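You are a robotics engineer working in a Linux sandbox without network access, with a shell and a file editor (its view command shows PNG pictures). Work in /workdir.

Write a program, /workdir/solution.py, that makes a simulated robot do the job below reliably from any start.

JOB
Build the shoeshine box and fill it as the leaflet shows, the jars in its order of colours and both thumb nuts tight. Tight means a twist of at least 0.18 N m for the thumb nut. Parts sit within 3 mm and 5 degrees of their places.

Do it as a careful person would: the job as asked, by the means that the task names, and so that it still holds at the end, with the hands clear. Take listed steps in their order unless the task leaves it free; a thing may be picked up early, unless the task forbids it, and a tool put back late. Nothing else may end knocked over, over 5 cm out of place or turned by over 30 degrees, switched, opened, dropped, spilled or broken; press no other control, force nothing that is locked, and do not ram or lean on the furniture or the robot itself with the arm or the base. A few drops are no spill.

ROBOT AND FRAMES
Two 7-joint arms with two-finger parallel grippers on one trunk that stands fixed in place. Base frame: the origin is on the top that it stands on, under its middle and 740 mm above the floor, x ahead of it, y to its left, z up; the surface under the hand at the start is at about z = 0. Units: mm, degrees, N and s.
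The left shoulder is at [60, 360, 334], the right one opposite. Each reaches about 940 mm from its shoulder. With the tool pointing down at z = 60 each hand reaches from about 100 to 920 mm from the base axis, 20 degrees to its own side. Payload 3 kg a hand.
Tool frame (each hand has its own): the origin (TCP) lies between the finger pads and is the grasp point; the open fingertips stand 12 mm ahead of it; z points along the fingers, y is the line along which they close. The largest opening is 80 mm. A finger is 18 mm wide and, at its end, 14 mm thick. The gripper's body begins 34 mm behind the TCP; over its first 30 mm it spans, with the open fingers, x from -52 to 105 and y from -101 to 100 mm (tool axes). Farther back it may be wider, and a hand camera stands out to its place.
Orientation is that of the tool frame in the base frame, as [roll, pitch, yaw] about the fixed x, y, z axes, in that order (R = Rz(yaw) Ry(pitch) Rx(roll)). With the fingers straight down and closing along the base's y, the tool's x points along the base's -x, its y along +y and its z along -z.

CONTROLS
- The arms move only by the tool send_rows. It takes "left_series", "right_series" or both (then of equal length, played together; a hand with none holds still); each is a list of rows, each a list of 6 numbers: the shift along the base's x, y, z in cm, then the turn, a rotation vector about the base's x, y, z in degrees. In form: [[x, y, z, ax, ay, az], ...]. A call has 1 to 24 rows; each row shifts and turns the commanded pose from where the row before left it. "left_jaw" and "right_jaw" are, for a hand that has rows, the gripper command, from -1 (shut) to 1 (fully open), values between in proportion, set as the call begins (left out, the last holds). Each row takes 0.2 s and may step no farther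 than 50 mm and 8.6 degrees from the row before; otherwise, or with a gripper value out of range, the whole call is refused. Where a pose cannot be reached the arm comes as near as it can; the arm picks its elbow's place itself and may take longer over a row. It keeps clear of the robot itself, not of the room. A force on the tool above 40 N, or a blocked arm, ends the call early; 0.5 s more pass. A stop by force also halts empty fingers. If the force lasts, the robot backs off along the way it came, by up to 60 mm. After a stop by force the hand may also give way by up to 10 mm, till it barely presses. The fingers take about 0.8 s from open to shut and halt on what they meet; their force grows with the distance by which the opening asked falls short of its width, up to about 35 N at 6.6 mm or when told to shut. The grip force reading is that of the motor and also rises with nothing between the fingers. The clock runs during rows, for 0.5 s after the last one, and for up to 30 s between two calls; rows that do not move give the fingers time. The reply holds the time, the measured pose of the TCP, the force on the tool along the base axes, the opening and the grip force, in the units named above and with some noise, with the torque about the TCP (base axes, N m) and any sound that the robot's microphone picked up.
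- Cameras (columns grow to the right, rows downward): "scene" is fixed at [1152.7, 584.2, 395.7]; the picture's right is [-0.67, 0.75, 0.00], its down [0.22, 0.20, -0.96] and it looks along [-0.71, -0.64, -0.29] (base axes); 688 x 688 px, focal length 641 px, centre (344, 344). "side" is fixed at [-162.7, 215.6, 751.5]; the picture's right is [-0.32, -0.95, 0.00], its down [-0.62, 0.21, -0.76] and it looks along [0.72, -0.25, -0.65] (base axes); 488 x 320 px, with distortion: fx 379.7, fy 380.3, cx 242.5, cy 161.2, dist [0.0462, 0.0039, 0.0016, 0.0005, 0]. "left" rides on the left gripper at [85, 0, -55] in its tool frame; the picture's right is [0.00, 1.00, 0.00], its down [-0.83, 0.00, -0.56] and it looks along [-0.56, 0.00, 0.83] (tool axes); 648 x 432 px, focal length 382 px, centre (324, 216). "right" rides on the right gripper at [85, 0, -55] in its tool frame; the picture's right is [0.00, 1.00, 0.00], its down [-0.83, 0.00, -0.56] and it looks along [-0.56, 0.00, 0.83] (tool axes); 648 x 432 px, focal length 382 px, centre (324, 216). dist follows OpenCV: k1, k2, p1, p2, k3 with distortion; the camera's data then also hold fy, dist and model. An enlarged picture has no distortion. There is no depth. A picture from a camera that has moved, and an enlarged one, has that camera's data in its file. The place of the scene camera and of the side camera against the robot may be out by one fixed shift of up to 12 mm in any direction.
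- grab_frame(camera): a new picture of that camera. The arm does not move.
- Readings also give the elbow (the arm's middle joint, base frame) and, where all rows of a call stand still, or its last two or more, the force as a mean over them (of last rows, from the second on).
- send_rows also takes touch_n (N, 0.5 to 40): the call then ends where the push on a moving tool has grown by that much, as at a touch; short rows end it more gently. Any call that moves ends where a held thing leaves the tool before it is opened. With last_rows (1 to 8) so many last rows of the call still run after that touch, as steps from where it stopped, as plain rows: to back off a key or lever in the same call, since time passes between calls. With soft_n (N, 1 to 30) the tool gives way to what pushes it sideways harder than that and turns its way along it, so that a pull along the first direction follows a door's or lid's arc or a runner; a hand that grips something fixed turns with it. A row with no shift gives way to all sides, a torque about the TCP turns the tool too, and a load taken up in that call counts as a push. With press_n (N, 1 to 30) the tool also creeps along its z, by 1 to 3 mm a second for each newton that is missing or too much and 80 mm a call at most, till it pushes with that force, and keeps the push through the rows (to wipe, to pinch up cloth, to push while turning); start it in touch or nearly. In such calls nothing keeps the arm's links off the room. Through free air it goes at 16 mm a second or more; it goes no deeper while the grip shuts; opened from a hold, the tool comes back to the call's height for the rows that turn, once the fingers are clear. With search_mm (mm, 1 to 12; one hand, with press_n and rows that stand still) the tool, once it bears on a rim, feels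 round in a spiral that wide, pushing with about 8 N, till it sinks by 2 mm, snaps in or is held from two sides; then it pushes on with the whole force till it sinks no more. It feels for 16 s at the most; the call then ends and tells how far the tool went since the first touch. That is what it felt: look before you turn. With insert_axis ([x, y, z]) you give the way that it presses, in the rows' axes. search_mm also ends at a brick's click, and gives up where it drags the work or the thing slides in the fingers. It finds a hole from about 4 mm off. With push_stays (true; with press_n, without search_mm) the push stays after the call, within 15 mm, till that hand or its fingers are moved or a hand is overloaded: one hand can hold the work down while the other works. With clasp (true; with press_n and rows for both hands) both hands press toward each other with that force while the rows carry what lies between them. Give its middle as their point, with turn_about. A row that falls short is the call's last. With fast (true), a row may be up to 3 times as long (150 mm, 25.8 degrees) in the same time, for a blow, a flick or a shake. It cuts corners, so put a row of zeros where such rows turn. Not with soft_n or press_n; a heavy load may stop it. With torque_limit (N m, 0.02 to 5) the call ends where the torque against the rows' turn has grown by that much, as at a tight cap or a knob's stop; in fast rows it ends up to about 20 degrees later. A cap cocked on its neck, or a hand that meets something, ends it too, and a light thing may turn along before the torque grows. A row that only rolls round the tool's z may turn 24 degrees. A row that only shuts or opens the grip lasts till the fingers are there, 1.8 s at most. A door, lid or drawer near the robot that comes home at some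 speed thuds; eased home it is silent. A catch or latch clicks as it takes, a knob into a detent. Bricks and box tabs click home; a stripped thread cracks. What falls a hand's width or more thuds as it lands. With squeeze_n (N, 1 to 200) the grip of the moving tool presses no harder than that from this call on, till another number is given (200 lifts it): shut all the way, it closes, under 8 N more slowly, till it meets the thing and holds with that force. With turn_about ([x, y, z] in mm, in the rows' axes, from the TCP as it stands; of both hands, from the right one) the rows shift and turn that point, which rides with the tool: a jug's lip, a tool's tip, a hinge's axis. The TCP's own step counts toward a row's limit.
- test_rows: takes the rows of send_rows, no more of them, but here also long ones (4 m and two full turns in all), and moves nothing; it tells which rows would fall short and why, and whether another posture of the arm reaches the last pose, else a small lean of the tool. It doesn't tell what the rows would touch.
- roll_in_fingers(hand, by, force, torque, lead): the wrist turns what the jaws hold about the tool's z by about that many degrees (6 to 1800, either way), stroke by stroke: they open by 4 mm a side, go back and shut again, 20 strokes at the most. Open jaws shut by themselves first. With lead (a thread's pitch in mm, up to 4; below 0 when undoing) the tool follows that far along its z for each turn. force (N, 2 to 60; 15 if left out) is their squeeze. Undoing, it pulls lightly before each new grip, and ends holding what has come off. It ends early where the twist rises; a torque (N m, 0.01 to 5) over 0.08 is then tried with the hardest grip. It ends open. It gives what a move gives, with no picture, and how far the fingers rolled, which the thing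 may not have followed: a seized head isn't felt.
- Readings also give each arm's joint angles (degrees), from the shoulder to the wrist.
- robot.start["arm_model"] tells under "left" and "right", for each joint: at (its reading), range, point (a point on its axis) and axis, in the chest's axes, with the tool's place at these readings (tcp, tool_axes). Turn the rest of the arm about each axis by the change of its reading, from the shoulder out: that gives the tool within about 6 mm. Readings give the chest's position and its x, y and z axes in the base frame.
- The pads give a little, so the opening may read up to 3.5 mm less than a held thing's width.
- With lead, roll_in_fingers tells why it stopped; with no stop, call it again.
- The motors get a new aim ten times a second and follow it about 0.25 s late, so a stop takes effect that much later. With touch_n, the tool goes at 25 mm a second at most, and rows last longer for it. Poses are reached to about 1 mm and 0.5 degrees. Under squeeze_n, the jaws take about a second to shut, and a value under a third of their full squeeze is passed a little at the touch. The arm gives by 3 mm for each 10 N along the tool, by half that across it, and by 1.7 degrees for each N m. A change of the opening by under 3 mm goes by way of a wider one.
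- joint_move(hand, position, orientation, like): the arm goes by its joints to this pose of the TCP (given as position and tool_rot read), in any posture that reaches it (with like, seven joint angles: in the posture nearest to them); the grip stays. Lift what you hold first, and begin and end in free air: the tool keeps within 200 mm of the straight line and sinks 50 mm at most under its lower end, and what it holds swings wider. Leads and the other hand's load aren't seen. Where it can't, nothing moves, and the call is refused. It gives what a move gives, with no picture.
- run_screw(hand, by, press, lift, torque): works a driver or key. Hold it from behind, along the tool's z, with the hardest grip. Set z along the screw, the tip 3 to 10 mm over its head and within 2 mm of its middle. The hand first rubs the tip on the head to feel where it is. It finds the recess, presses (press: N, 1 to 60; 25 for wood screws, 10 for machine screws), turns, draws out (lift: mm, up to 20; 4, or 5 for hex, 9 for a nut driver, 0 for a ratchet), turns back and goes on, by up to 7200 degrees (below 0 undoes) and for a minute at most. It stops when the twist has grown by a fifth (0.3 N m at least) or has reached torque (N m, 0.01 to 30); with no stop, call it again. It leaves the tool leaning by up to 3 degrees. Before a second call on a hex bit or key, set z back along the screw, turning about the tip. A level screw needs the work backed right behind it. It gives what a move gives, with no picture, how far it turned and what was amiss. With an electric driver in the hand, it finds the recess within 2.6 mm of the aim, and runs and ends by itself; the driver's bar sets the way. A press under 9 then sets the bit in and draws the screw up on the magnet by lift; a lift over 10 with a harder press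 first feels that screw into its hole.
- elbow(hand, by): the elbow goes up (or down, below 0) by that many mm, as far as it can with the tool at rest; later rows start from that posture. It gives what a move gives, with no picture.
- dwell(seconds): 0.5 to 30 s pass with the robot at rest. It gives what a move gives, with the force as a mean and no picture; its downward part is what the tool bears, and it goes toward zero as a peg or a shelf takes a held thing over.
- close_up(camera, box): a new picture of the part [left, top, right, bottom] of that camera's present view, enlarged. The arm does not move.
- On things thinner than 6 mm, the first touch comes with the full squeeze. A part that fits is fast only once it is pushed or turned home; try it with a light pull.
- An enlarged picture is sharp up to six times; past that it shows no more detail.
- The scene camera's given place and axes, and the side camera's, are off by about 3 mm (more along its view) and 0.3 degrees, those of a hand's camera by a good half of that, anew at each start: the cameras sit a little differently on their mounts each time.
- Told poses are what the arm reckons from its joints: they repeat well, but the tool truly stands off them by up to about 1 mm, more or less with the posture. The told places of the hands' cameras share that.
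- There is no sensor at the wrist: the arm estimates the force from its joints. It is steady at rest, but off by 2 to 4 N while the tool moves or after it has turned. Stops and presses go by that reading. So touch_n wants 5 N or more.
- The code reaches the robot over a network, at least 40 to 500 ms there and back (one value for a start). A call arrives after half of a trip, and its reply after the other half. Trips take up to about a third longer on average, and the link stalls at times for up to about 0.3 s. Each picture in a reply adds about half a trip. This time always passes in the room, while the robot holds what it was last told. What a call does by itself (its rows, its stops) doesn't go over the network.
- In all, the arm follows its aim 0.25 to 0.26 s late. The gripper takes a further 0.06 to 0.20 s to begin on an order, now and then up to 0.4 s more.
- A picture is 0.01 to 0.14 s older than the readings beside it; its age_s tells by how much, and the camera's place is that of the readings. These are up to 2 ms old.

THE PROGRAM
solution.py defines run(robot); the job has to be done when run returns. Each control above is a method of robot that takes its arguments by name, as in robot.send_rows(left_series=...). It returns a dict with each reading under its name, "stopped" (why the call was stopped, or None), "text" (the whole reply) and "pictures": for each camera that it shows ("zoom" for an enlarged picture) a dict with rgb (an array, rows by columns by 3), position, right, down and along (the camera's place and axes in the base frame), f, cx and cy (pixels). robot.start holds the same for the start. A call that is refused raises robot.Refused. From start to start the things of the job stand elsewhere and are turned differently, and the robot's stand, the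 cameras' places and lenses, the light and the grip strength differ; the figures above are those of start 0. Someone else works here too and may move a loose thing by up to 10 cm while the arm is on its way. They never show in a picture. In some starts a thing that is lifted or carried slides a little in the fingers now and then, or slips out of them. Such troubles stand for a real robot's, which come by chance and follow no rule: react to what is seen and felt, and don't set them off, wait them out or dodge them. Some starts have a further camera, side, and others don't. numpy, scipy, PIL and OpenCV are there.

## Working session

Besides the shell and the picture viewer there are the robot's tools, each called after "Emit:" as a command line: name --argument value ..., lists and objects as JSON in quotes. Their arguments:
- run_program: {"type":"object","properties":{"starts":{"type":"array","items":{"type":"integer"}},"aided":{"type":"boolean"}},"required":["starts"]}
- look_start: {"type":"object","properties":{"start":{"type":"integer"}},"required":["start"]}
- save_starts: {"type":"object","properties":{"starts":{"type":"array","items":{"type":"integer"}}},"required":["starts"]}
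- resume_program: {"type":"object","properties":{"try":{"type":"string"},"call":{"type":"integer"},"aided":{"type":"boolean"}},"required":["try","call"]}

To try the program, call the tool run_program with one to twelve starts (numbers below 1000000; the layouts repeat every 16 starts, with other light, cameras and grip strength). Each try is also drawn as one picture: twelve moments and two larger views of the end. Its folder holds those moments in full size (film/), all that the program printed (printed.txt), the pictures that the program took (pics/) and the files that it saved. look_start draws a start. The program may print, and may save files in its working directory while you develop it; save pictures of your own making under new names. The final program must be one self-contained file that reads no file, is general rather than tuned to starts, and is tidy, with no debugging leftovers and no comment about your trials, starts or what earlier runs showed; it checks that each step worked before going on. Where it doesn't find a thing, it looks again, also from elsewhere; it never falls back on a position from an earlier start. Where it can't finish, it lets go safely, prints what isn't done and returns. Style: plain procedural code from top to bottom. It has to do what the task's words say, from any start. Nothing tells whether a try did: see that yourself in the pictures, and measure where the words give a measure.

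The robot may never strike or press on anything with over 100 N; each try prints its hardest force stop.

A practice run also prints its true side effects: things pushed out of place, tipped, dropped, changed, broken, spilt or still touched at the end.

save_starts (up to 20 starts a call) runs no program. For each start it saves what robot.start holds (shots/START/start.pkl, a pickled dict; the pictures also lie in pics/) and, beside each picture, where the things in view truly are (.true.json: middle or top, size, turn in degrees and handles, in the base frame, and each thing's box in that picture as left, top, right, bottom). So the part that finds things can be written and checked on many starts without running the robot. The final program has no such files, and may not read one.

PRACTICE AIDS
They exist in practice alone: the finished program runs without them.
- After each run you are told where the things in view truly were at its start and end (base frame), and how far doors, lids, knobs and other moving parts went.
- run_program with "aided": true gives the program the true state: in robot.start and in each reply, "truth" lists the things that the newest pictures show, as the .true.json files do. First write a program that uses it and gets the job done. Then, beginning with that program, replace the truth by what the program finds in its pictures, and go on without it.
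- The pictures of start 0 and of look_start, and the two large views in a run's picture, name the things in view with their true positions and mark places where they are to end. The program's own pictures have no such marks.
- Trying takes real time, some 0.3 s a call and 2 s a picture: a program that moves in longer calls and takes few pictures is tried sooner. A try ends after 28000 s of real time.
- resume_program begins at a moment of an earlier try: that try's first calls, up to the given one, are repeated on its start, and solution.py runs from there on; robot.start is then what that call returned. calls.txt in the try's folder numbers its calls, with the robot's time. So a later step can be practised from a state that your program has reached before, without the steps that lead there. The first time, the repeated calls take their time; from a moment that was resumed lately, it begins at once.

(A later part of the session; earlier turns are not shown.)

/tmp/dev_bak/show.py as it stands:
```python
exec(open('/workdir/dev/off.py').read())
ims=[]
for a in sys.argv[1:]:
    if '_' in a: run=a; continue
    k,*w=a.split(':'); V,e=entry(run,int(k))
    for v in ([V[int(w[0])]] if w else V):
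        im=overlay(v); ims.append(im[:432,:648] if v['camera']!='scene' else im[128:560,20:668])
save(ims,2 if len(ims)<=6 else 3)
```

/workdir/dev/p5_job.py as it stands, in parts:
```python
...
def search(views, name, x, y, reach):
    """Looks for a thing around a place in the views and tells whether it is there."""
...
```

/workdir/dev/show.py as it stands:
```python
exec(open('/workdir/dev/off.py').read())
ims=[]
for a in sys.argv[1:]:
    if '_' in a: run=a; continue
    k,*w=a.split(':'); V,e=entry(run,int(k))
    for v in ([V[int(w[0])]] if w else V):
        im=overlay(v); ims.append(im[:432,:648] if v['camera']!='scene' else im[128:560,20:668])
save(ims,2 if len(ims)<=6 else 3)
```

Emit:
run_program --starts '[19,20,21,25,26,27]'

```text
start 19: the program ran to its end; ended at 408 s after 253 calls; force stops 0; side effects: sb dauber1 is still touched; picture: runs/014_start19/film.png
truly, at the start (base frame, mm): shine box frame middle [474.0, -86.0, 81.0], turned 85.0 degrees; side panel middle [500.0, -403.0, 34.0], turned 90.0 degrees; end panel middle [412.0, -403.0, 70.0], turned 90.0 degrees; dauber middle [385.0, 272.0, 61.0], turned -90.0 degrees; side panel middle [456.0, -403.0, 34.0], turned 90.0 degrees; end panel middle [368.0, -403.0, 70.0], turned 90.0 degrees; dauber middle [385.0, 327.0, 61.0], turned -90.0 degrees; jar holder middle [637.0, 217.0, 17.0], turned 90.0 degrees; brush holder middle [551.0, 217.0, 17.0], turned 90.0 degrees; black shoe cream jar middle [468.0, 217.0, 33.0], turned -90.0 degrees; red shoe cream jar middle [468.0, 302.0, 33.0], turned -90.0 degrees; blue shoe cream jar middle [468.0, 132.0, 33.0], turned -90.0 degrees; buffing brush middle [385.0, 157.0, 29.0], turned 90.0 degrees; top bar middle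 [560.0, -403.0, 23.0], turned 90.0 degrees; footrest middle [637.0, -448.0, 28.0], turned 90.0 degrees; thumb nut middle [637.0, -341.0, 16.0], turned -90.0 degrees
truly, at the end (base frame, mm): shine box frame middle [476.0, -86.0, 81.0], turned 84.0 degrees; side panel middle [500.0, -403.0, 34.0], turned 90.0 degrees; end panel middle [412.0, -403.0, 70.0], turned 90.0 degrees; dauber middle [385.0, 272.0, 61.0], turned -90.0 degrees; side panel middle [456.0, -403.0, 34.0], turned 90.0 degrees; end panel middle [368.0, -403.0, 70.0], turned 90.0 degrees; dauber middle [403.0, 480.0, 344.0], turned -45.0 degrees; jar holder middle [512.0, -90.0, 22.0], turned 84.0 degrees; brush holder middle [440.0, -82.0, 22.0], turned 84.0 degrees; black shoe cream jar middle [506.0, -158.0, 38.0], turned -62.0 degrees; red shoe cream jar middle [513.0, -90.0, 38.0], turned -35.0 degrees; blue shoe cream jar middle [519.0, -22.0, 38.0], turned -61.0 degrees; buffing brush middle [441.0, -83.0, 34.0], turned 84.0 degrees; top bar middle [560.0, -403.0, 23.0], turned 90.0 degrees; footrest middle [637.0, -448.0, 28.0], turned 90.0 degrees; thumb nut middle [637.0, -341.0, 16.0], turned -90.0 degrees
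last: ['first dauber'] black jar grip1; blue jar grip1; #144 take(left,blue jar)=False; #150 locate(blue jar)=True; blue jar grip1; #183 measure(left,brush)=0.37; #251 put(left,first dauber)=False

start 20: the program ran to its end; ended at 844 s after 466 calls; force stops 0; side effects: pressed on wall right with the arm or base; picture: runs/014_start20/film.png
truly, at the start (base frame, mm): shine box frame middle [478.0, -88.0, 81.0], turned 90.0 degrees; side panel middle [500.0, -403.0, 34.0], turned 90.0 degrees; end panel middle [412.0, -403.0, 70.0], turned 90.0 degrees; dauber middle [385.0, 272.0, 61.0], turned -90.0 degrees; side panel middle [456.0, -403.0, 34.0], turned 90.0 degrees; end panel middle [368.0, -403.0, 70.0], turned 90.0 degrees; dauber middle [385.0, 327.0, 61.0], turned -90.0 degrees; jar holder middle [637.0, 217.0, 17.0], turned 90.0 degrees; brush holder middle [551.0, 217.0, 17.0], turned 90.0 degrees; black shoe cream jar middle [468.0, 217.0, 33.0], turned -90.0 degrees; red shoe cream jar middle [468.0, 302.0, 33.0], turned -90.0 degrees; blue shoe cream jar middle [468.0, 132.0, 33.0], turned -90.0 degrees; buffing brush middle [385.0, 157.0, 29.0], turned 90.0 degrees; top bar middle [560.0, -403.0, 23.0], turned 90.0 degrees; footrest middle [637.0, -448.0, 28.0], turned 90.0 degrees; thumb nut middle [637.0, -341.0, 16.0], turned -90.0 degrees
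truly, at the end (base frame, mm): shine box frame middle [479.0, -87.0, 81.0], turned 89.0 degrees; side panel middle [500.0, -403.0, 34.0], turned 90.0 degrees; end panel middle [479.0, -216.0, 75.0], turned -1.0 degrees; dauber middle [445.0, -1.0, 66.0], turned -134.0 degrees; side panel middle [458.0, -403.0, 34.0], turned 90.0 degrees; end panel middle [420.0, -402.0, 47.0], turned 90.0 degrees; dauber middle [443.0, -171.0, 66.0], turned 164.0 degrees; jar holder middle [515.0, -88.0, 22.0], turned 89.0 degrees; brush holder middle [444.0, -86.0, 22.0], turned 89.0 degrees; black shoe cream jar middle [515.0, -156.0, 38.0], turned -61.0 degrees; red shoe cream jar middle [514.0, -89.0, 38.0], turned -29.0 degrees; blue shoe cream jar middle [516.0, -20.0, 38.0], turned -75.0 degrees; buffing brush middle [444.0, -88.0, 34.0], turned 89.0 degrees; top bar middle [560.0, -403.0, 23.0], turned 90.0 degrees; footrest middle [637.0, -448.0, 28.0], turned 90.0 degrees; thumb nut middle [637.0, -341.0, 16.0], turned -90.0 degrees
last: ['first side panel'] #77 put(left,brush holder)=False; #85 locate(brush holder)=True; brush holder grip1; #90 take(left,brush holder)=False; #98 locate(brush holder)=True; brush holder grip1; #103 take(left,brush holder)=False; #111 locate(brush holder)=True; #119 take(left,brush holder)=False; #127 locate(brush holder)=True; brush holder grip1; black jar grip1; blue jar grip1; #326 put(right,second end panel)=False;

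start 21: the program ran to its end; ended at 643 s after 423 calls; force stops 1, the hardest at 40 N; side effects: none; picture: runs/014_start21/film.png
truly, at the start (base frame, mm): shine box frame middle [500.0, -93.0, 81.0], turned 90.0 degrees; side panel middle [500.0, -403.0, 34.0], turned 90.0 degrees; end panel middle [412.0, -403.0, 70.0], turned 90.0 degrees; dauber middle [385.0, 272.0, 61.0], turned -90.0 degrees; side panel middle [456.0, -403.0, 34.0], turned 90.0 degrees; end panel middle [368.0, -403.0, 70.0], turned 90.0 degrees; dauber middle [385.0, 327.0, 61.0], turned -90.0 degrees; jar holder middle [637.0, 217.0, 17.0], turned 90.0 degrees; brush holder middle [551.0, 217.0, 17.0], turned 90.0 degrees; black shoe cream jar middle [468.0, 217.0, 33.0], turned -90.0 degrees; red shoe cream jar middle [468.0, 302.0, 33.0], turned -90.0 degrees; blue shoe cream jar middle [468.0, 132.0, 33.0], turned -90.0 degrees; buffing brush middle [385.0, 157.0, 29.0], turned 90.0 degrees; top bar middle [560.0, -403.0, 23.0], turned 90.0 degrees; footrest middle [637.0, -448.0, 28.0], turned 90.0 degrees; thumb nut middle [637.0, -341.0, 16.0], turned -90.0 degrees
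truly, at the end (base frame, mm): shine box frame middle [503.0, -93.0, 81.0], turned 90.0 degrees; side panel middle [500.0, -403.0, 34.0], turned 90.0 degrees; end panel middle [504.0, 36.0, 75.0], turned 0.0 degrees; dauber middle [468.0, -7.0, 66.0], turned -135.0 degrees; side panel middle [428.0, -91.0, 39.0], turned 90.0 degrees; end panel middle [502.0, -222.0, 75.0], turned 0.0 degrees; dauber middle [466.0, -178.0, 66.0], turned 165.0 degrees; jar holder middle [539.0, -94.0, 22.0], turned 90.0 degrees; brush holder middle [467.0, -92.0, 22.0], turned 90.0 degrees; black shoe cream jar middle [539.0, -162.0, 38.0], turned -59.0 degrees; red shoe cream jar middle [539.0, -95.0, 38.0], turned -28.0 degrees; blue shoe cream jar middle [539.0, -26.0, 38.0], turned -102.0 degrees; buffing brush middle [468.0, -93.0, 34.0], turned 90.0 degrees; top bar middle [560.0, -403.0, 23.0], turned 90.0 degrees; footrest middle [637.0, -448.0, 28.0], turned 90.0 degrees; thumb nut middle [637.0, -341.0, 16.0], turned -90.0 degrees
last: ['first side panel'] black jar grip1; blue jar grip1; #360 sits(first side panel)=False[0.3 1.1 2.1 1.3 1.2 0.1]; #368 take(right,first side panel)=False; #374 locate(first side panel)=True; #382 take(right,first side panel)=False; #388 locate(first side panel)=True; #400 measure(right,first side panel)=0.21; #403 measure(right,first side panel)=0.2; #406 measure(right,first side panel)=0.19; #409 measure(right,first

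start 25: the program ran to its end; ended at 631 s after 353 calls; force stops 0; side effects: sb end0 is still touched; picture: runs/014_start25/film.png
truly, at the start (base frame, mm): shine box frame middle [485.0, -92.0, 81.0], turned 90.0 degrees; side panel middle [498.0, -423.0, 34.0], turned 89.0 degrees; end panel middle [410.0, -423.0, 70.0], turned 89.0 degrees; dauber middle [385.0, 272.0, 61.0], turned -90.0 degrees; side panel middle [454.0, -423.0, 34.0], turned 89.0 degrees; end panel middle [366.0, -422.0, 70.0], turned 89.0 degrees; dauber middle [385.0, 327.0, 61.0], turned -90.0 degrees; jar holder middle [637.0, 217.0, 17.0], turned 90.0 degrees; brush holder middle [551.0, 217.0, 17.0], turned 90.0 degrees; black shoe cream jar middle [468.0, 217.0, 33.0], turned -90.0 degrees; red shoe cream jar middle [468.0, 302.0, 33.0], turned -90.0 degrees; blue shoe cream jar middle [468.0, 132.0, 33.0], turned -90.0 degrees; buffing brush middle [385.0, 157.0, 29.0], turned 90.0 degrees; top bar middle [558.0, -424.0, 23.0], turned 89.0 degrees; footrest middle [635.0, -470.0, 28.0], turned 89.0 degrees; thumb nut middle [636.0, -363.0, 16.0], turned -91.0 degrees
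truly, at the end (base frame, mm): shine box frame middle [486.0, -92.0, 81.0], turned 89.0 degrees; side panel middle [498.0, -423.0, 34.0], turned 89.0 degrees; end panel middle [462.0, -437.0, 322.0], turned 50.0 degrees; dauber middle [452.0, -6.0, 66.0], turned -136.0 degrees; side panel middle [454.0, -423.0, 34.0], turned 89.0 degrees; end panel middle [366.0, -422.0, 70.0], turned 89.0 degrees; dauber middle [450.0, -176.0, 66.0], turned 165.0 degrees; jar holder middle [523.0, -92.0, 22.0], turned 89.0 degrees; brush holder middle [451.0, -91.0, 22.0], turned 89.0 degrees; black shoe cream jar middle [523.0, -161.0, 38.0], turned -27.0 degrees; red shoe cream jar middle [523.0, -93.0, 38.0], turned -30.0 degrees; blue shoe cream jar middle [523.0, -25.0, 38.0], turned -102.0 degrees; buffing brush middle [451.0, -91.0, 34.0], turned 89.0 degrees; top bar middle [558.0, -424.0, 23.0], turned 89.0 degrees; footrest middle [635.0, -470.0, 28.0], turned 89.0 degrees; thumb nut middle [636.0, -363.0, 16.0], turned -91.0 degrees
last: ['first end panel'] black jar grip1; blue jar grip1; #295 sits(first end panel)=False[ 1.3  1.8 -0.7  0.9 -0.6 -0.8]; #352 put(right,first end panel)=False

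start 26: the program ran to its end; ended at 290 s after 149 calls; force stops 0; side effects: none; picture: runs/014_start26/film.png
truly, at the start (base frame, mm): shine box frame middle [489.0, -89.0, 81.0], turned 90.0 degrees; side panel middle [500.0, -403.0, 34.0], turned 90.0 degrees; end panel middle [412.0, -403.0, 70.0], turned 90.0 degrees; dauber middle [383.0, 270.0, 61.0], turned -92.0 degrees; side panel middle [456.0, -403.0, 34.0], turned 90.0 degrees; end panel middle [368.0, -403.0, 70.0], turned 90.0 degrees; dauber middle [385.0, 325.0, 61.0], turned -92.0 degrees; jar holder middle [633.0, 206.0, 17.0], turned 88.0 degrees; brush holder middle [547.0, 209.0, 17.0], turned 88.0 degrees; black shoe cream jar middle [464.0, 212.0, 33.0], turned -92.0 degrees; red shoe cream jar middle [467.0, 297.0, 33.0], turned -92.0 degrees; blue shoe cream jar middle [461.0, 127.0, 33.0], turned -92.0 degrees; buffing brush middle [379.0, 155.0, 29.0], turned 88.0 degrees; top bar middle [560.0, -403.0, 23.0], turned 90.0 degrees; footrest middle [637.0, -448.0, 28.0], turned 90.0 degrees; thumb nut middle [637.0, -341.0, 16.0], turned -90.0 degrees
truly, at the end (base frame, mm): shine box frame middle [489.0, -89.0, 81.0], turned 90.0 degrees; side panel middle [500.0, -403.0, 34.0], turned 90.0 degrees; end panel middle [412.0, -403.0, 70.0], turned 90.0 degrees; dauber middle [383.0, 270.0, 61.0], turned -92.0 degrees; side panel middle [456.0, -403.0, 34.0], turned 90.0 degrees; end panel middle [368.0, -403.0, 70.0], turned 90.0 degrees; dauber middle [385.0, 325.0, 61.0], turned -92.0 degrees; jar holder middle [526.0, -90.0, 22.0], turned 90.0 degrees; brush holder middle [438.0, -83.0, 28.0], turned 80.0 degrees; black shoe cream jar middle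 [464.0, 212.0, 33.0], turned -92.0 degrees; red shoe cream jar middle [467.0, 297.0, 33.0], turned -92.0 degrees; blue shoe cream jar middle [461.0, 127.0, 33.0], turned -92.0 degrees; buffing brush middle [379.0, 155.0, 29.0], turned 88.0 degrees; top bar middle [560.0, -403.0, 23.0], turned 90.0 degrees; footrest middle [637.0, -448.0, 28.0], turned 90.0 degrees; thumb nut middle [637.0, -341.0, 16.0], turned -90.0 degrees
last: ['brush holder'] #75 put(left,brush holder)=False; #81 locate(brush holder)=True; #94 put(left,brush holder)=False; #148 locate(brush holder)=False

start 27: the program ran to its end; ended at 390 s after 235 calls; force stops 0; side effects: sb dauber1 is still touched; picture: runs/014_start27/film.png
truly, at the start (base frame, mm): shine box frame middle [482.0, -84.0, 81.0], turned 89.0 degrees; side panel middle [500.0, -403.0, 34.0], turned 90.0 degrees; end panel middle [412.0, -403.0, 70.0], turned 90.0 degrees; dauber middle [377.0, 272.0, 61.0], turned -90.0 degrees; side panel middle [456.0, -403.0, 34.0], turned 90.0 degrees; end panel middle [368.0, -403.0, 70.0], turned 90.0 degrees; dauber middle [378.0, 327.0, 61.0], turned -90.0 degrees; jar holder middle [629.0, 215.0, 17.0], turned 90.0 degrees; brush holder middle [543.0, 216.0, 17.0], turned 90.0 degrees; black shoe cream jar middle [460.0, 216.0, 33.0], turned -90.0 degrees; red shoe cream jar middle [461.0, 301.0, 33.0], turned -90.0 degrees; blue shoe cream jar middle [459.0, 131.0, 33.0], turned -90.0 degrees; buffing brush middle [377.0, 157.0, 29.0], turned 90.0 degrees; top bar middle [560.0, -403.0, 23.0], turned 90.0 degrees; footrest middle [637.0, -448.0, 28.0], turned 90.0 degrees; thumb nut middle [637.0, -341.0, 16.0], turned -90.0 degrees
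truly, at the end (base frame, mm): shine box frame middle [482.0, -84.0, 81.0], turned 89.0 degrees; side panel middle [500.0, -403.0, 34.0], turned 90.0 degrees; end panel middle [412.0, -403.0, 70.0], turned 90.0 degrees; dauber middle [377.0, 272.0, 61.0], turned -90.0 degrees; side panel middle [456.0, -403.0, 34.0], turned 90.0 degrees; end panel middle [368.0, -403.0, 70.0], turned 90.0 degrees; dauber middle [401.0, 481.0, 344.0], turned -45.0 degrees; jar holder middle [518.0, -86.0, 22.0], turned 89.0 degrees; brush holder middle [446.0, -83.0, 22.0], turned 89.0 degrees; black shoe cream jar middle [517.0, -154.0, 38.0], turned -47.0 degrees; red shoe cream jar middle [519.0, -86.0, 38.0], turned -31.0 degrees; blue shoe cream jar middle [520.0, -18.0, 38.0], turned -89.0 degrees; buffing brush middle [446.0, -84.0, 34.0], turned 89.0 degrees; top bar middle [560.0, -403.0, 23.0], turned 90.0 degrees; footrest middle [637.0, -448.0, 28.0], turned 90.0 degrees; thumb nut middle [637.0, -341.0, 16.0], turned -90.0 degrees
last: ['first dauber'] black jar grip1; blue jar grip1; #233 put(left,first dauber)=False
```

```bash
cd /workdir/dev; cat > tr.py <<'E'
import sys,re
# tr.py RUN first last [regex]
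run,a,b=sys.argv[1],int(sys.argv[2]),int(sys.argv[3]); pat=sys.argv[4] if len(sys.argv)>4 else '.'
n=0
for l in open(f'/workdir/runs/{run.replace("_","_start") if "start" not in run else run}/trace.txt'):
    m=re.match(r'\s+#(\d+)',l)
    if m: n=int(m[1])
    if a<=n<=b and re.search(pat,l) and not (pat=='.' and re.match(r'\s+fit\d+ [^f]|\s+fit\d+ first|\s+fit\d+ foot',l)):
        l=re.sub(r'\s+',' ',l).replace('[ ','[').replace(' ]',']').replace('send ','').replace("'",'').replace('left_','').replace('right_','').replace('. ',' ').replace('.]',']')
        if m: l=re.sub(r'F \[(.*?)\]',lambda k:'' if max(abs(float(x)) for x in k[1].split())<6 else k[0],l)
        print(l[:210])
E
python3 tr.py 014_20 66 135 | grep -v 'jaw: 1.0'
```

```text
 #67 136s l5 [550.6 248.4 200.5] [-180 0.3 90]  w 66.8 
 #68 138s l6 [549.6 249.3 71.4] [-179.9 0.2 90]  w 66.8 
 best30 brush holder on None L=0.85 d[0.6 -0.6 -0.8 0.3 0.1 -0] at [551 216 7] lean 1 
 #70 142s l15 {touch_n: 10} [551.2 249.1 24.1] [-179.4 -0.1 90]  w 66.8 
 best31 brush holder on None L=0.77 d[0.4 -0.3 0.3 -0 -0.1 -0] at [551 217 7] lean 0 
 #72 145s l2 {jaw: -1.0} [550.9 248.9 24.3] [-179.2 0.2 89.9]  w 55.6 
 #73 147s l6 [550.7 249 54.2] [-179.2 0.3 89.9]  w 55.6 
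 > take(left,brush holder)=True 
 #74 152s l17 [442.2 -54.9 206.3] [179.7 0.2 90.2]  w 55.6 
 fit32 frame d[-1.8 -7.1 1.5 0 0 -0] s1.15 [0.65, 0.83] 
 best33 brush holder on left L=0.53 d[2.1 -0.2 2.5 -0.6 -0.2 -0.3] at [443 -86 191] lean 1 
 > measure(left,brush holder)=0.54 
 #77 157s l17 [449 -56.5 137.8] [-179.3 0 90.2]  w 0.0 stopped in row 10 (left hand): the held thing left the tool; the commanded pose is now the measured one 
 > put(left,brush holder)=False 
 best35 brush holder on None L=0.44 d[-9.6 0.2 -109.6 0.2 -0 -1.2] at [449 -98 11] lean 0 
 > locate(brush holder)=True 
 > plan left grip 1 in 0.2s 
 #86 176s l15 {jaw: -0.45} [465.4 -77.7 326.8] [179.8 -0.3 88.7]  w 22.0 
 #88 178s l5 [425.7 -76.8 326.7] [-179.6 -0.1 88.8]  w 22.0 
 #89 180s l9 [424.9 -76.8 75.1] [-179.4 -0.3 88.4]  w 22.0 
 best36 brush holder on None L=0.38 d[-1.3 0.6 3.4 0.1 -0.3 0.6] at [449 -99 15] lean 1 
 > take(left,brush holder)=False 
 best37 brush holder on None L=0.48 d[1.4 -0.5 -1.6 0 0.3 -0.6] at [449 -98 13] lean 0 
 > locate(brush holder)=True 
 > plan left grip 1 in 0.2s 
 #99 201s l15 {jaw: -0.45} [465 -77.8 326.9] [-179.4 -0.1 88.7]  w 22.4 
 #101 203s l2 [425.7 -77.3 325.3] [-179.5 -0.3 88.8]  w 22.4 
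 #102 206s l9 [425.1 -77.6 78.1] [-179.6 -0.4 88.8]  w 22.4 
 best38 brush holder on None L=0.39 d[-1.3 0.6 1.6 0.1 -0.1 0.5] at [449 -99 15] lean 1 
 > take(left,brush holder)=False 
 best39 brush holder on None L=0.49 d[1.7 -3.5 14.4 -1.4 0.5 -0.5] at [452 -97 29] lean 1 
 > locate(brush holder)=True 
 > plan left grip 0 in 0.2s 
 #112 227s l15 {jaw: 0.68} [492.5 -64.9 327.8] [179.3 0.1 88.4]  w 66.4 
 #114 228s l2 [452.3 -63.8 326.5] [179.3 0.2 89]  w 66.4 
 #115 231s l8 [452.8 -64.9 92.7] [179.3 0.1 88.9]  w 66.4 
 best40 brush holder on None L=0.47 d[-2.1 3.2 -12.7 0.6 0.6 -0.1] at [449 -99 16] lean 1 
 #117 236s l17 {touch_n: 10} [450.5 -67.2 41.2] [179.4 0.4 88.4]  w 66.4 stopped in row 17 (left hand) touch 
 #118 237s l2 {jaw: 0.66} [449.5 -66.3 41.3] [179.5 0.4 88.4]  w 66.4 
 #119 239s l6 [450.2 -66 86.3] [179.4 0.6 88.4]  w 66.4 
 > take(left,brush holder)=False 
 best41 brush holder on None L=0.47 d[0.4 -2.9 13.4 -0.4 -0.2 0] at [452 -99 30] lean 1 
 > locate(brush holder)=True 
 > plan left grip 1 in 0.2s 
 #128 258s l15 {jaw: -0.45} [467.4 -79.4 327.9] [179.3 0.3 88.4]  w 22.0 
 #130 260s l2 [427.6 -77.7 326.3] [178.9 0.6 88.6]  w 22.0 
 #131 262s l8 [427.9 -78 93.6] [179.7 0.9 88.7]  w 22.0 
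 best42 brush holder on None L=0.45 d[3.9 3.1 1.9 0 0.3 0] at [449 -95 31] lean 1 
 #133 267s l15 {touch_n: 10} [424.4 -73.7 48.6] [179.5 0.4 88.7]  w 22.0 
 best43 brush holder on None L=0.48 d[1 0.1 0.6 0.1 0.1 -0.1] at [449 -94 32] lean 1 
 #135 269s l2 {jaw: -1.0} [424.4 -73.7 48.4] [179.5 0.4 88.7]  w 6.4 
```

```bash
cd /workdir/dev; python3 tr.py 014_20 318 340; echo; python3 tr.py 014_26 70 100
```

```text
 #319 591s r5 [368.1 -418.4 256.5] [179.8 -0.1 -90.1]  w 24.4 
 #320 593s r5 [367.2 -419 172.9] [179.9 -0.1 -90]  w 24.4 
 best139 second end panel on None L=0.67 d[1.5 0 0.3 -0 -0.1 0] at [367 -404 7] lean 0 
 #322 597s r15 {touch_n: 10} [367.2 -420.1 127.3] [-179.9 0.2 -90.4]  w 24.4 
 best140 second end panel on None L=0.83 d[-0.2 -0.1 0.6 0 0.2 -0] at [367 -404 8] lean 0 
 #324 599s r2 {jaw: -1.0} [367.1 -420.1 127.4] [-179.9 0.2 -90.4]  w 5.6 
 #325 601s r6 [366.8 -420.2 157.6] [180 0.1 -90.4]  w 5.6 
 > take(right,second end panel)=True 
 #326 603s r20 [366.5 -419.8 294.4] [-179.9 0.1 -90.4]  w 0.0 stopped in row 8 (right hand): the held thing left the tool; the commanded pose is now the measured one 
 > put(right,second end panel)=False 
 #328 607s r15 {jaw: 1.0} [451.6 -442.4 330.7] [170.9 -41.7 -174.2]  w 79.6 
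 #329 608s r1 [450.7 -443.3 315.2] [170.5 -42.2 -174]  w 79.6 
 #332 611s r7 {jaw: 1.0} [360.4 -364.1 327.1] [-172.2 -25.6 175.8]  w 79.6 
 best141 second end panel on None L=0.22 d[46.8 48.7 -170.5 -0 0.2 95.6] at [415 -450 4] lean 0 
 #335 615s r6 {jaw: 1.0} [451.9 -312 327] [170.1 -41.7 -173.9]  w 79.6 
 #336 616s r1 [450.8 -313.2 316] [170.7 -42 -174.3]  w 79.6 
 #339 619s r7 {jaw: 1.0} [360.4 -234.1 326.7] [-172.2 -25.8 176]  w 79.6 
 best142 second end panel on None L=0.21 d[-67.8 37.1 -158.9 0.6 -0.5 -96.9] at [405 -336 16] lean 1 

 #71 145s l15 {touch_n: 10} [548.4 240.9 26.7] [-179.6 0.3 88.2]  w 66.8 
 best31 brush holder on None L=0.69 d[0.2 -0 0.5 -0 -0 -0.1] at [547 208 9] lean 0 
 #73 147s l2 {jaw: -1.0} [548.2 240.9 26.7] [-179.7 0.3 88.2]  w 55.4 
 #74 149s l6 [548.3 240.8 55.9] [-179.7 0.3 88.2]  w 55.4 
 > take(left,brush holder)=True 
 #75 152s l16 [546.6 236.8 207.6] [-179.8 0.3 88.2]  w 0.0 stopped in row 8 (left hand): the held thing left the tool; the commanded pose is now the measured one 
 > put(left,brush holder)=False 
 #77 158s l20 {jaw: 1.0} [629.7 165.3 315] [170.7 -41.7 -174.2]  w 79.9 
 #80 160s l6 {jaw: 1.0} [539.4 244.4 326.5] [-172.6 -26.1 176.2]  w 79.9 
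 best32 brush holder on None L=0.80 d[14.2 -1.3 -180.6 -0.2 -0.3 1.9] at [547 217 9] lean 0 
 > locate(brush holder)=True 
 > plan left grip 0 in 0.2s 
 #82 167s l15 {jaw: 0.68} [586.9 249.8 327.2] [-179.8 0.1 90]  w 67.1 
 #84 169s l5 [546.6 249.5 327.5] [-179.8 0.1 90]  w 67.1 
 #85 172s l9 [546.2 250.2 71.7] [179.8 -0.2 90]  w 67.1 
 best33 brush holder on None L=0.84 d[-1.9 -0.2 -0.7 0.1 0.2 0] at [547 215 8] lean 0 
 #87 177s l15 {touch_n: 10} [546.9 247.9 26] [180 0.3 90.1]  w 67.1 
 best34 brush holder on None L=0.67 d[0.3 -0 0.4 -0 0 -0] at [547 215 9] lean 0 
 #89 179s l2 {jaw: -1.0} [546.9 247.7 26.3] [-179.6 0.1 90.5]  w 55.6 
 #90 181s l6 [546.6 247.4 56.1] [-179.6 0.1 90.5]  w 55.6 
 > take(left,brush holder)=True 
 #91 186s l16 [453.5 -57 205.6] [179.6 0.2 89.7]  w 55.4 
 fit35 frame d[-3.7 -6.6 2.2 -0.1 0.1 -0] s1.30 [0.23, 0.8] 
 best36 brush holder on left L=0.52 d[1.1 -0.6 -2.1 0.1 -2.4 -0.2] at [454 -89 186] lean 2 
 > measure(left,brush holder)=0.56 
 #94 191s l16 [459.3 -56.3 140.3] [-180 2 90.3]  w 0.0 stopped in row 9 (left hand): the held thing left the tool; the commanded pose is now the measured one 
 > put(left,brush holder)=False 
 #98 196s l19 {jaw: 1.0} [468.9 -141.6 324.4] [-169.5 -28.5 14.6]  w 79.7 
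```

```bash
cd /workdir/dev; export OMP_NUM_THREADS=1 OPENBLAS_NUM_THREADS=1; for s in 20 19 27; do echo; echo $s; python3 tr.py 014_$s 0 999 'best.* on (left|right)' | sed 's/ on [a-z]*//; s/ at .*//; s/best//' | paste -s -d' ' | cut -c1-1900; done; python3 tr.py 014_27 184 205
```

```text
20
 22 jar holder L=0.55 d[0.5 -0.2 1.7 0.1 -0.3 -0.2]  25 jar holder L=0.76 d[-0.3 0.4 0.5 0.2 -0 -0.2]  33 brush holder L=0.53 d[2.1 -0.2 2.5 -0.6 -0.2 -0.3]  45 brush holder L=0.55 d[-3.1 -1.9 -3.7 -0.8 -0.6 -0.1]  48 brush holder L=0.45 d[-3.1 -0 -0.8 -0.2 -0.4 0.1]  51 brush holder L=0.82 d[4.6 0.4 -0.3 -0.3 -0.2 -0]  54 brush holder L=0.87 d[-0 -0.4 -0.4 0.1 0 -0]  62 black jar L=0.82 d[0.2 0.1 0.3 -0.1 -0.8 0]  65 black jar L=0.84 d[0.9 0 -0 -0.3 -0.5 0]  73 red jar L=0.70 d[0.5 -0.6 1.2 0.1 0.4 0]  76 red jar L=0.72 d[-0.2 0 0.6 0.1 0.7 -0]  84 blue jar L=0.75 d[0.8 -0.9 1.1 -0 -0.5 -0]  87 blue jar L=0.81 d[-0.1 0.2 0.4 0.2 0.4 0]  95 brush L=0.80 d[0.5 -0.5 -1.7 1 0.6 -0]  98 brush L=0.87 d[-0.2 -0.1 -0.1 -0.1 -0 0]  106 first dauber L=0.65 d[1 0.2 8.2 0.4 -0.3 0]  109 first dauber L=0.61 d[-0.9 -0.4 -7.9 -0.4 1.1 -0]  112 first dauber L=0.62 d[-0.4 -0.3 0.2 -0.1 0.3 -0]  120 second dauber L=0.67 d[-0.9 -0.2 0.1 0.6 2.3 0]  123 second dauber L=0.65 d[2.3 0 -0.2 -0 -2.3 0.1]  131 first end panel L=0.86 d[-0.9 0.4 -0.6 -0 -0.3 0]  134 first end panel L=0.82 d[0 0.3 -0.2 0.2 0 -0.3]  152 second end panel L=0.75 d[-1.5 -0 -1.2 -0.2 0.1 -0.1]  155 second end panel L=0.63 d[0.4 0.3 0.3 0.2 -0.1 -0.1]

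19
 22 jar holder L=0.61 d[0.1 0.2 0.5 -0.1 0.3 -0.2]  25 jar holder L=0.49 d[0.8 0.4 -0.7 0.2 -1 -0.4]  33 brush holder L=0.61 d[0.8 -1 1.2 -0.6 0.1 -0.2]  36 brush holder L=0.89 d[0 0 0 -0.1 0.2 0.2]  44 black jar L=0.86 d[-0.1 -0.4 0.3 0.1 -0.6 -0]  47 black jar L=0.79 d[-0.1 0.3 -0.1 -0.2 -0.2 -0]  55 red jar L=0.77 d[0.1 -0.2 -0.4 0.1 0.2 -0]  58 red jar L=0.77 d[-0.1 0.2 0 0.1 0.2 0]  69 blue jar L=0.87 d[-0 -0.1 -0 0.1 -0.1 -0]  72 blue jar L=0.83 d[-0.4 -0.2 -0.5 0.3 0.5 -0.1]  80 brush L=0.36 d[-3.7 0.6 -10.8 -0.5 6.2 -1.5]  83 brush L=0.89 d[1.7 -0.7 -5.3 1 -3.1 1.6]  86 brush L=0.86 d[0.1 -0.3 -0.2 -0 0.2 -0]  94 first dauber L=0.62 d[0.7 0.6 7.5 -0.1 -0.4 -0]  97 first dauber L=0.61 d[-0.2 -0 -0.8 -0.2 -0.9 -0]  100 first dauber L=0.60 d[-0.2 0.2 -1 0.2 -0.2 -0]  103 first dauber L=0.61 d[-0.6 0.1 -1 0.2 -0.3 0]  106 first dauber L=0.61 d[-0.5 0.5 -1.3 -0.1 -0.1 0]  109 first dauber L=0.58 d[-0.1 -0.5 -0.3 0.2 -0.1 0]  112 first dauber L=0.60 d[-3.9 0.1 -7.7 -0.4 2.8 -0]  115 first dauber L=0.58 d[1.5 -0.2 7.5 0.2 -1.6 0]

27
 22 jar holder L=0.70 d[1.9 1 0.3 0.2 -1 0.7]  25 jar holder L=0.59 d[0.5 0.3 0.1 0.1 -1.1 -0.9]  33 brush holder L=0.79 d[0.1 0.2 0.2 -0.4 -0.2 0.2]  36 brush holder L=0.88 d[0.3 0.6 -0.1 -0.3 0.2 0.1]  44 black jar L=0.85 d[2.3 0 -0.3 -0.4 -1 -0]  47 black jar L=0.87 d[-0.7 -0.1 -0 -0.2 0.2 0.1]  55 red jar L=0.77 d[2.1 0.6 0.5 -0.3 0.7 -0]  58 red jar L=0.76 d[-0 0.3 -0.1 0.1 -0.2 -0]  66 blue jar L=0.82 d[-0.1 1 0.6 -0.5 -0.5 -0]  69 blue jar L=0.86 d[0.1 -0.2 0.3 0.3 0.1 -0]  77 brush L=0.88 d[-0.3 1 0.1 -0.3 0.7 -0.1]  80 brush L=0.91 d[-0 0.1 0.4 -0 -0.1 0]  88 first dauber L=0.70 d[-0.8 -0.8 0.5 -0.3 -0.3 -0]  91 first dauber L=0.70 d[0.1 -0.3 8.4 0.2 -0.4 -0]  94 first dauber L=0.70 d[-0.2 0.2 -0.3 -0.1 -0.2 -0.1]  97 first dauber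 L=0.69 d[-0.9 -0.1 0.5 -0.1 0.8 0.1]  100 first dauber L=0.67 d[-1.3 -0.2 -0.1 -0.1 1.1 0.1]  103 first dauber L=0.70 d[-0.8 0.1 -0.6 0.2 0 -0.1]  106 first dauber L=0.68 d[-0.1 0.5 -0.6 -0.1 -0.2 -0.1]  109 first dauber L=0.68 d[-0 -0.4 -0.9 0.2 -0.4 -0.1]
 #184 320s l2 {jaw: -1.0} [377.6 325.5 95.8] [-179.9 0.5 104.7]  w 23.2 
 #185 321s l6 [377.6 325.4 125.6] [-179.9 0.5 104.7]  w 23.2 
 > take(left,first dauber)=True 
 #186 327s l21 [442.3 -171.1 229.5] [179.8 -0.2 -1.3]  w 23.2 
 fit87 frame d[0.9 1.4 0.3 -0 0.1 0] s0.15 [0.83, 0.78] 
 best88 first dauber on left L=0.70 d[-0.8 -0.8 0.5 -0.3 -0.3 -0] at [442 -172 144] lean 1 
 > measure(left,first dauber)=0.68 
 #189 331s l12 [442.4 -167.9 121.2] [-179.6 0 -1.7]  w 23.2 
 fit90 frame d[0.1 0.1 -0.2 0.2 0.1 0] s0.13 [0.86, 0.8] 
 best91 first dauber on left L=0.70 d[0.1 -0.3 8.4 0.2 -0.4 -0] at [442 -169 44] lean 1 
 > measure(left,first dauber)=0.71 
 #192 334s l2 [442.7 -168.4 113.1] [-179.6 0 -1.2]  w 23.2 
 fit93 frame d[0.1 -0.3 0.2 0.1 0.1 -0] s0.15 [0.85, 0.8] 
 best94 first dauber on left L=0.70 d[-0.2 0.2 -0.3 -0.1 -0.2 -0.1] at [441 -169 37] lean 0 
 > measure(left,first dauber)=0.68 
 #195 336s l1 [442.1 -169 108.7] [-179.1 -0.3 -1.7]  w 23.2 
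 #196 338s l9 {touch_n: 10} [442.5 -168.7 101.1] [-179.1 -0.2 -1.7]  w 23.2 stopped in row 7 (left hand) touch 
 #197 340s l5 {touch_n: 10} [442.9 -169 101.1] [-179.1 -0.2 -1.7]  w 23.2 stopped in row 4 (left hand) touch 
 #198 341s l4 [441.9 -168.7 111.7] [-179.3 -0.7 -1.2]  w 23.2 
 fit96 frame d[0.2 -0 0.3 0 0.1 -0] s0.15 [0.85, 0.8] 
 best97 first dauber on left L=0.69 d[-0.9 -0.1 0.5 -0.1 0.8 0.1] at [440 -169 36] lean 1 
 > measure(left,first dauber)=0.66 
 #201 344s l1 [442.3 -167.9 109.1] [-179.4 -0.6 -1.2]  w 23.2 
 #202 345s l1 [443 -169.1 108.2] [-179.4 -0.9 -1.5]  w 23.2 
 #203 345s l1 [442.4 -168 108.7] [-179.5 -1.1 -1.5]  w 23.2 
 #204 347s l9 {touch_n: 10} [442.5 -169 101] [-179.4 -1 -1.5]  w 23.2 stopped in row 7 (left hand) touch 
 #205 349s l6 {touch_n: 10} [442.7 -168.9 100.9] [-179.3 -0.9 -1.5]  w 23.2 stopped in row 4 (left hand) touch 
```

```bash
cd /workdir/dev; export OMP_NUM_THREADS=1 OPENBLAS_NUM_THREADS=1; python3 tr.py 014_19 172 196; python3 show.py 014_start19 78 81:0 84 014_start27 92 014_start20 32 141:1
```

```text
 #172 299s l12 {jaw: 0.4} [425.5 156.8 191.6] [179.9 -15.4 89.6]  w 56.4 
 #174 300s l5 [385.7 157.2 191.8] [-179.9 -15 90]  w 56.4 
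 #175 302s l5 [385.1 156.7 91.4] [-179.8 -15.1 90]  w 56.4 
 best77 brush on None L=0.89 d[2 -0.5 -3.7 -0.1 -0 0.1] at [386 159 8] lean 0 
 #177 306s l15 {touch_n: 10} [385.3 157.9 43.4] [-179.8 -15 90]  w 56.4 
 best78 brush on None L=0.76 d[-0.7 0.1 -1.2 -0 -0 -0.1] at [385 158 7] lean 0 
 #179 308s l2 {jaw: -1.0} [385.6 158.2 43.5] [-179.9 -15 90]  w 39.5 
 #180 309s l6 [385.7 158.3 73.4] [-179.9 -15 90]  w 39.0 
 > take(left,brush)=True 
 #181 313s l14 [440.9 -81.3 162.2] [180 -15.3 84]  w 39.0 
 fit79 frame d[-0 0.4 -0.3 0 -0.2 -0.1] s0.13 [0.88, 0.8] 
 best80 brush on left L=0.36 d[-3.7 0.6 -10.8 -0.5 6.2 -1.5] at [440 -85 116] lean 6 
 > measure(left,brush)=0.37 
 #184 318s l10 [442.1 -82.1 83.8] [180 -20.5 85.9]  w 39.0 
 fit82 frame d[0 -0.2 -0.1 -0 -0.2 -0] s0.09 [0.98, 0.8] 
 best83 brush on left L=0.89 d[1.7 -0.7 -5.3 1 -3.1 1.6] at [442 -79 32] lean 3 
 > measure(left,brush)=0.89 
 #187 320s l2 [439.5 -81 87.7] [179.4 -18.1 84.6]  w 39.0 
 fit85 frame d[0.1 -0.3 -0.4 0 -0.2 0.1] s0.09 [0.98, 0.8] 
 best86 brush on left L=0.86 d[0.1 -0.3 -0.2 -0 0.2 -0] at [440 -80 35] lean 1 
 > measure(left,brush)=0.87 
 #190 323s l1 [439.4 -80.8 84.2] [179.6 -17.7 84.6]  w 39.0 
 #191 324s l1 [440.2 -81.4 84.2] [179.1 -17.5 84.7]  w 39.0 
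 #192 324s l1 [440.6 -80.6 83.7] [179.3 -17.9 84.3]  w 39.0 
 #193 325s l1 [439.1 -81.2 83.7] [179.3 -17.9 84.3]  w 39.0 
 #194 326s l1 [440.7 -80.4 84.3] [179.3 -17.9 84.8]  w 39.0 
 #195 328s l9 {touch_n: 10} [440.5 -80.9 65.1] [179.5 -17.8 84.7]  w 39.0 
 > put(left,brush)=True 
 #196 330s l2 {jaw: 0.18} [440.4 -80.9 65.1] [179.4 -17.8 84.7]  w 46.9 
```

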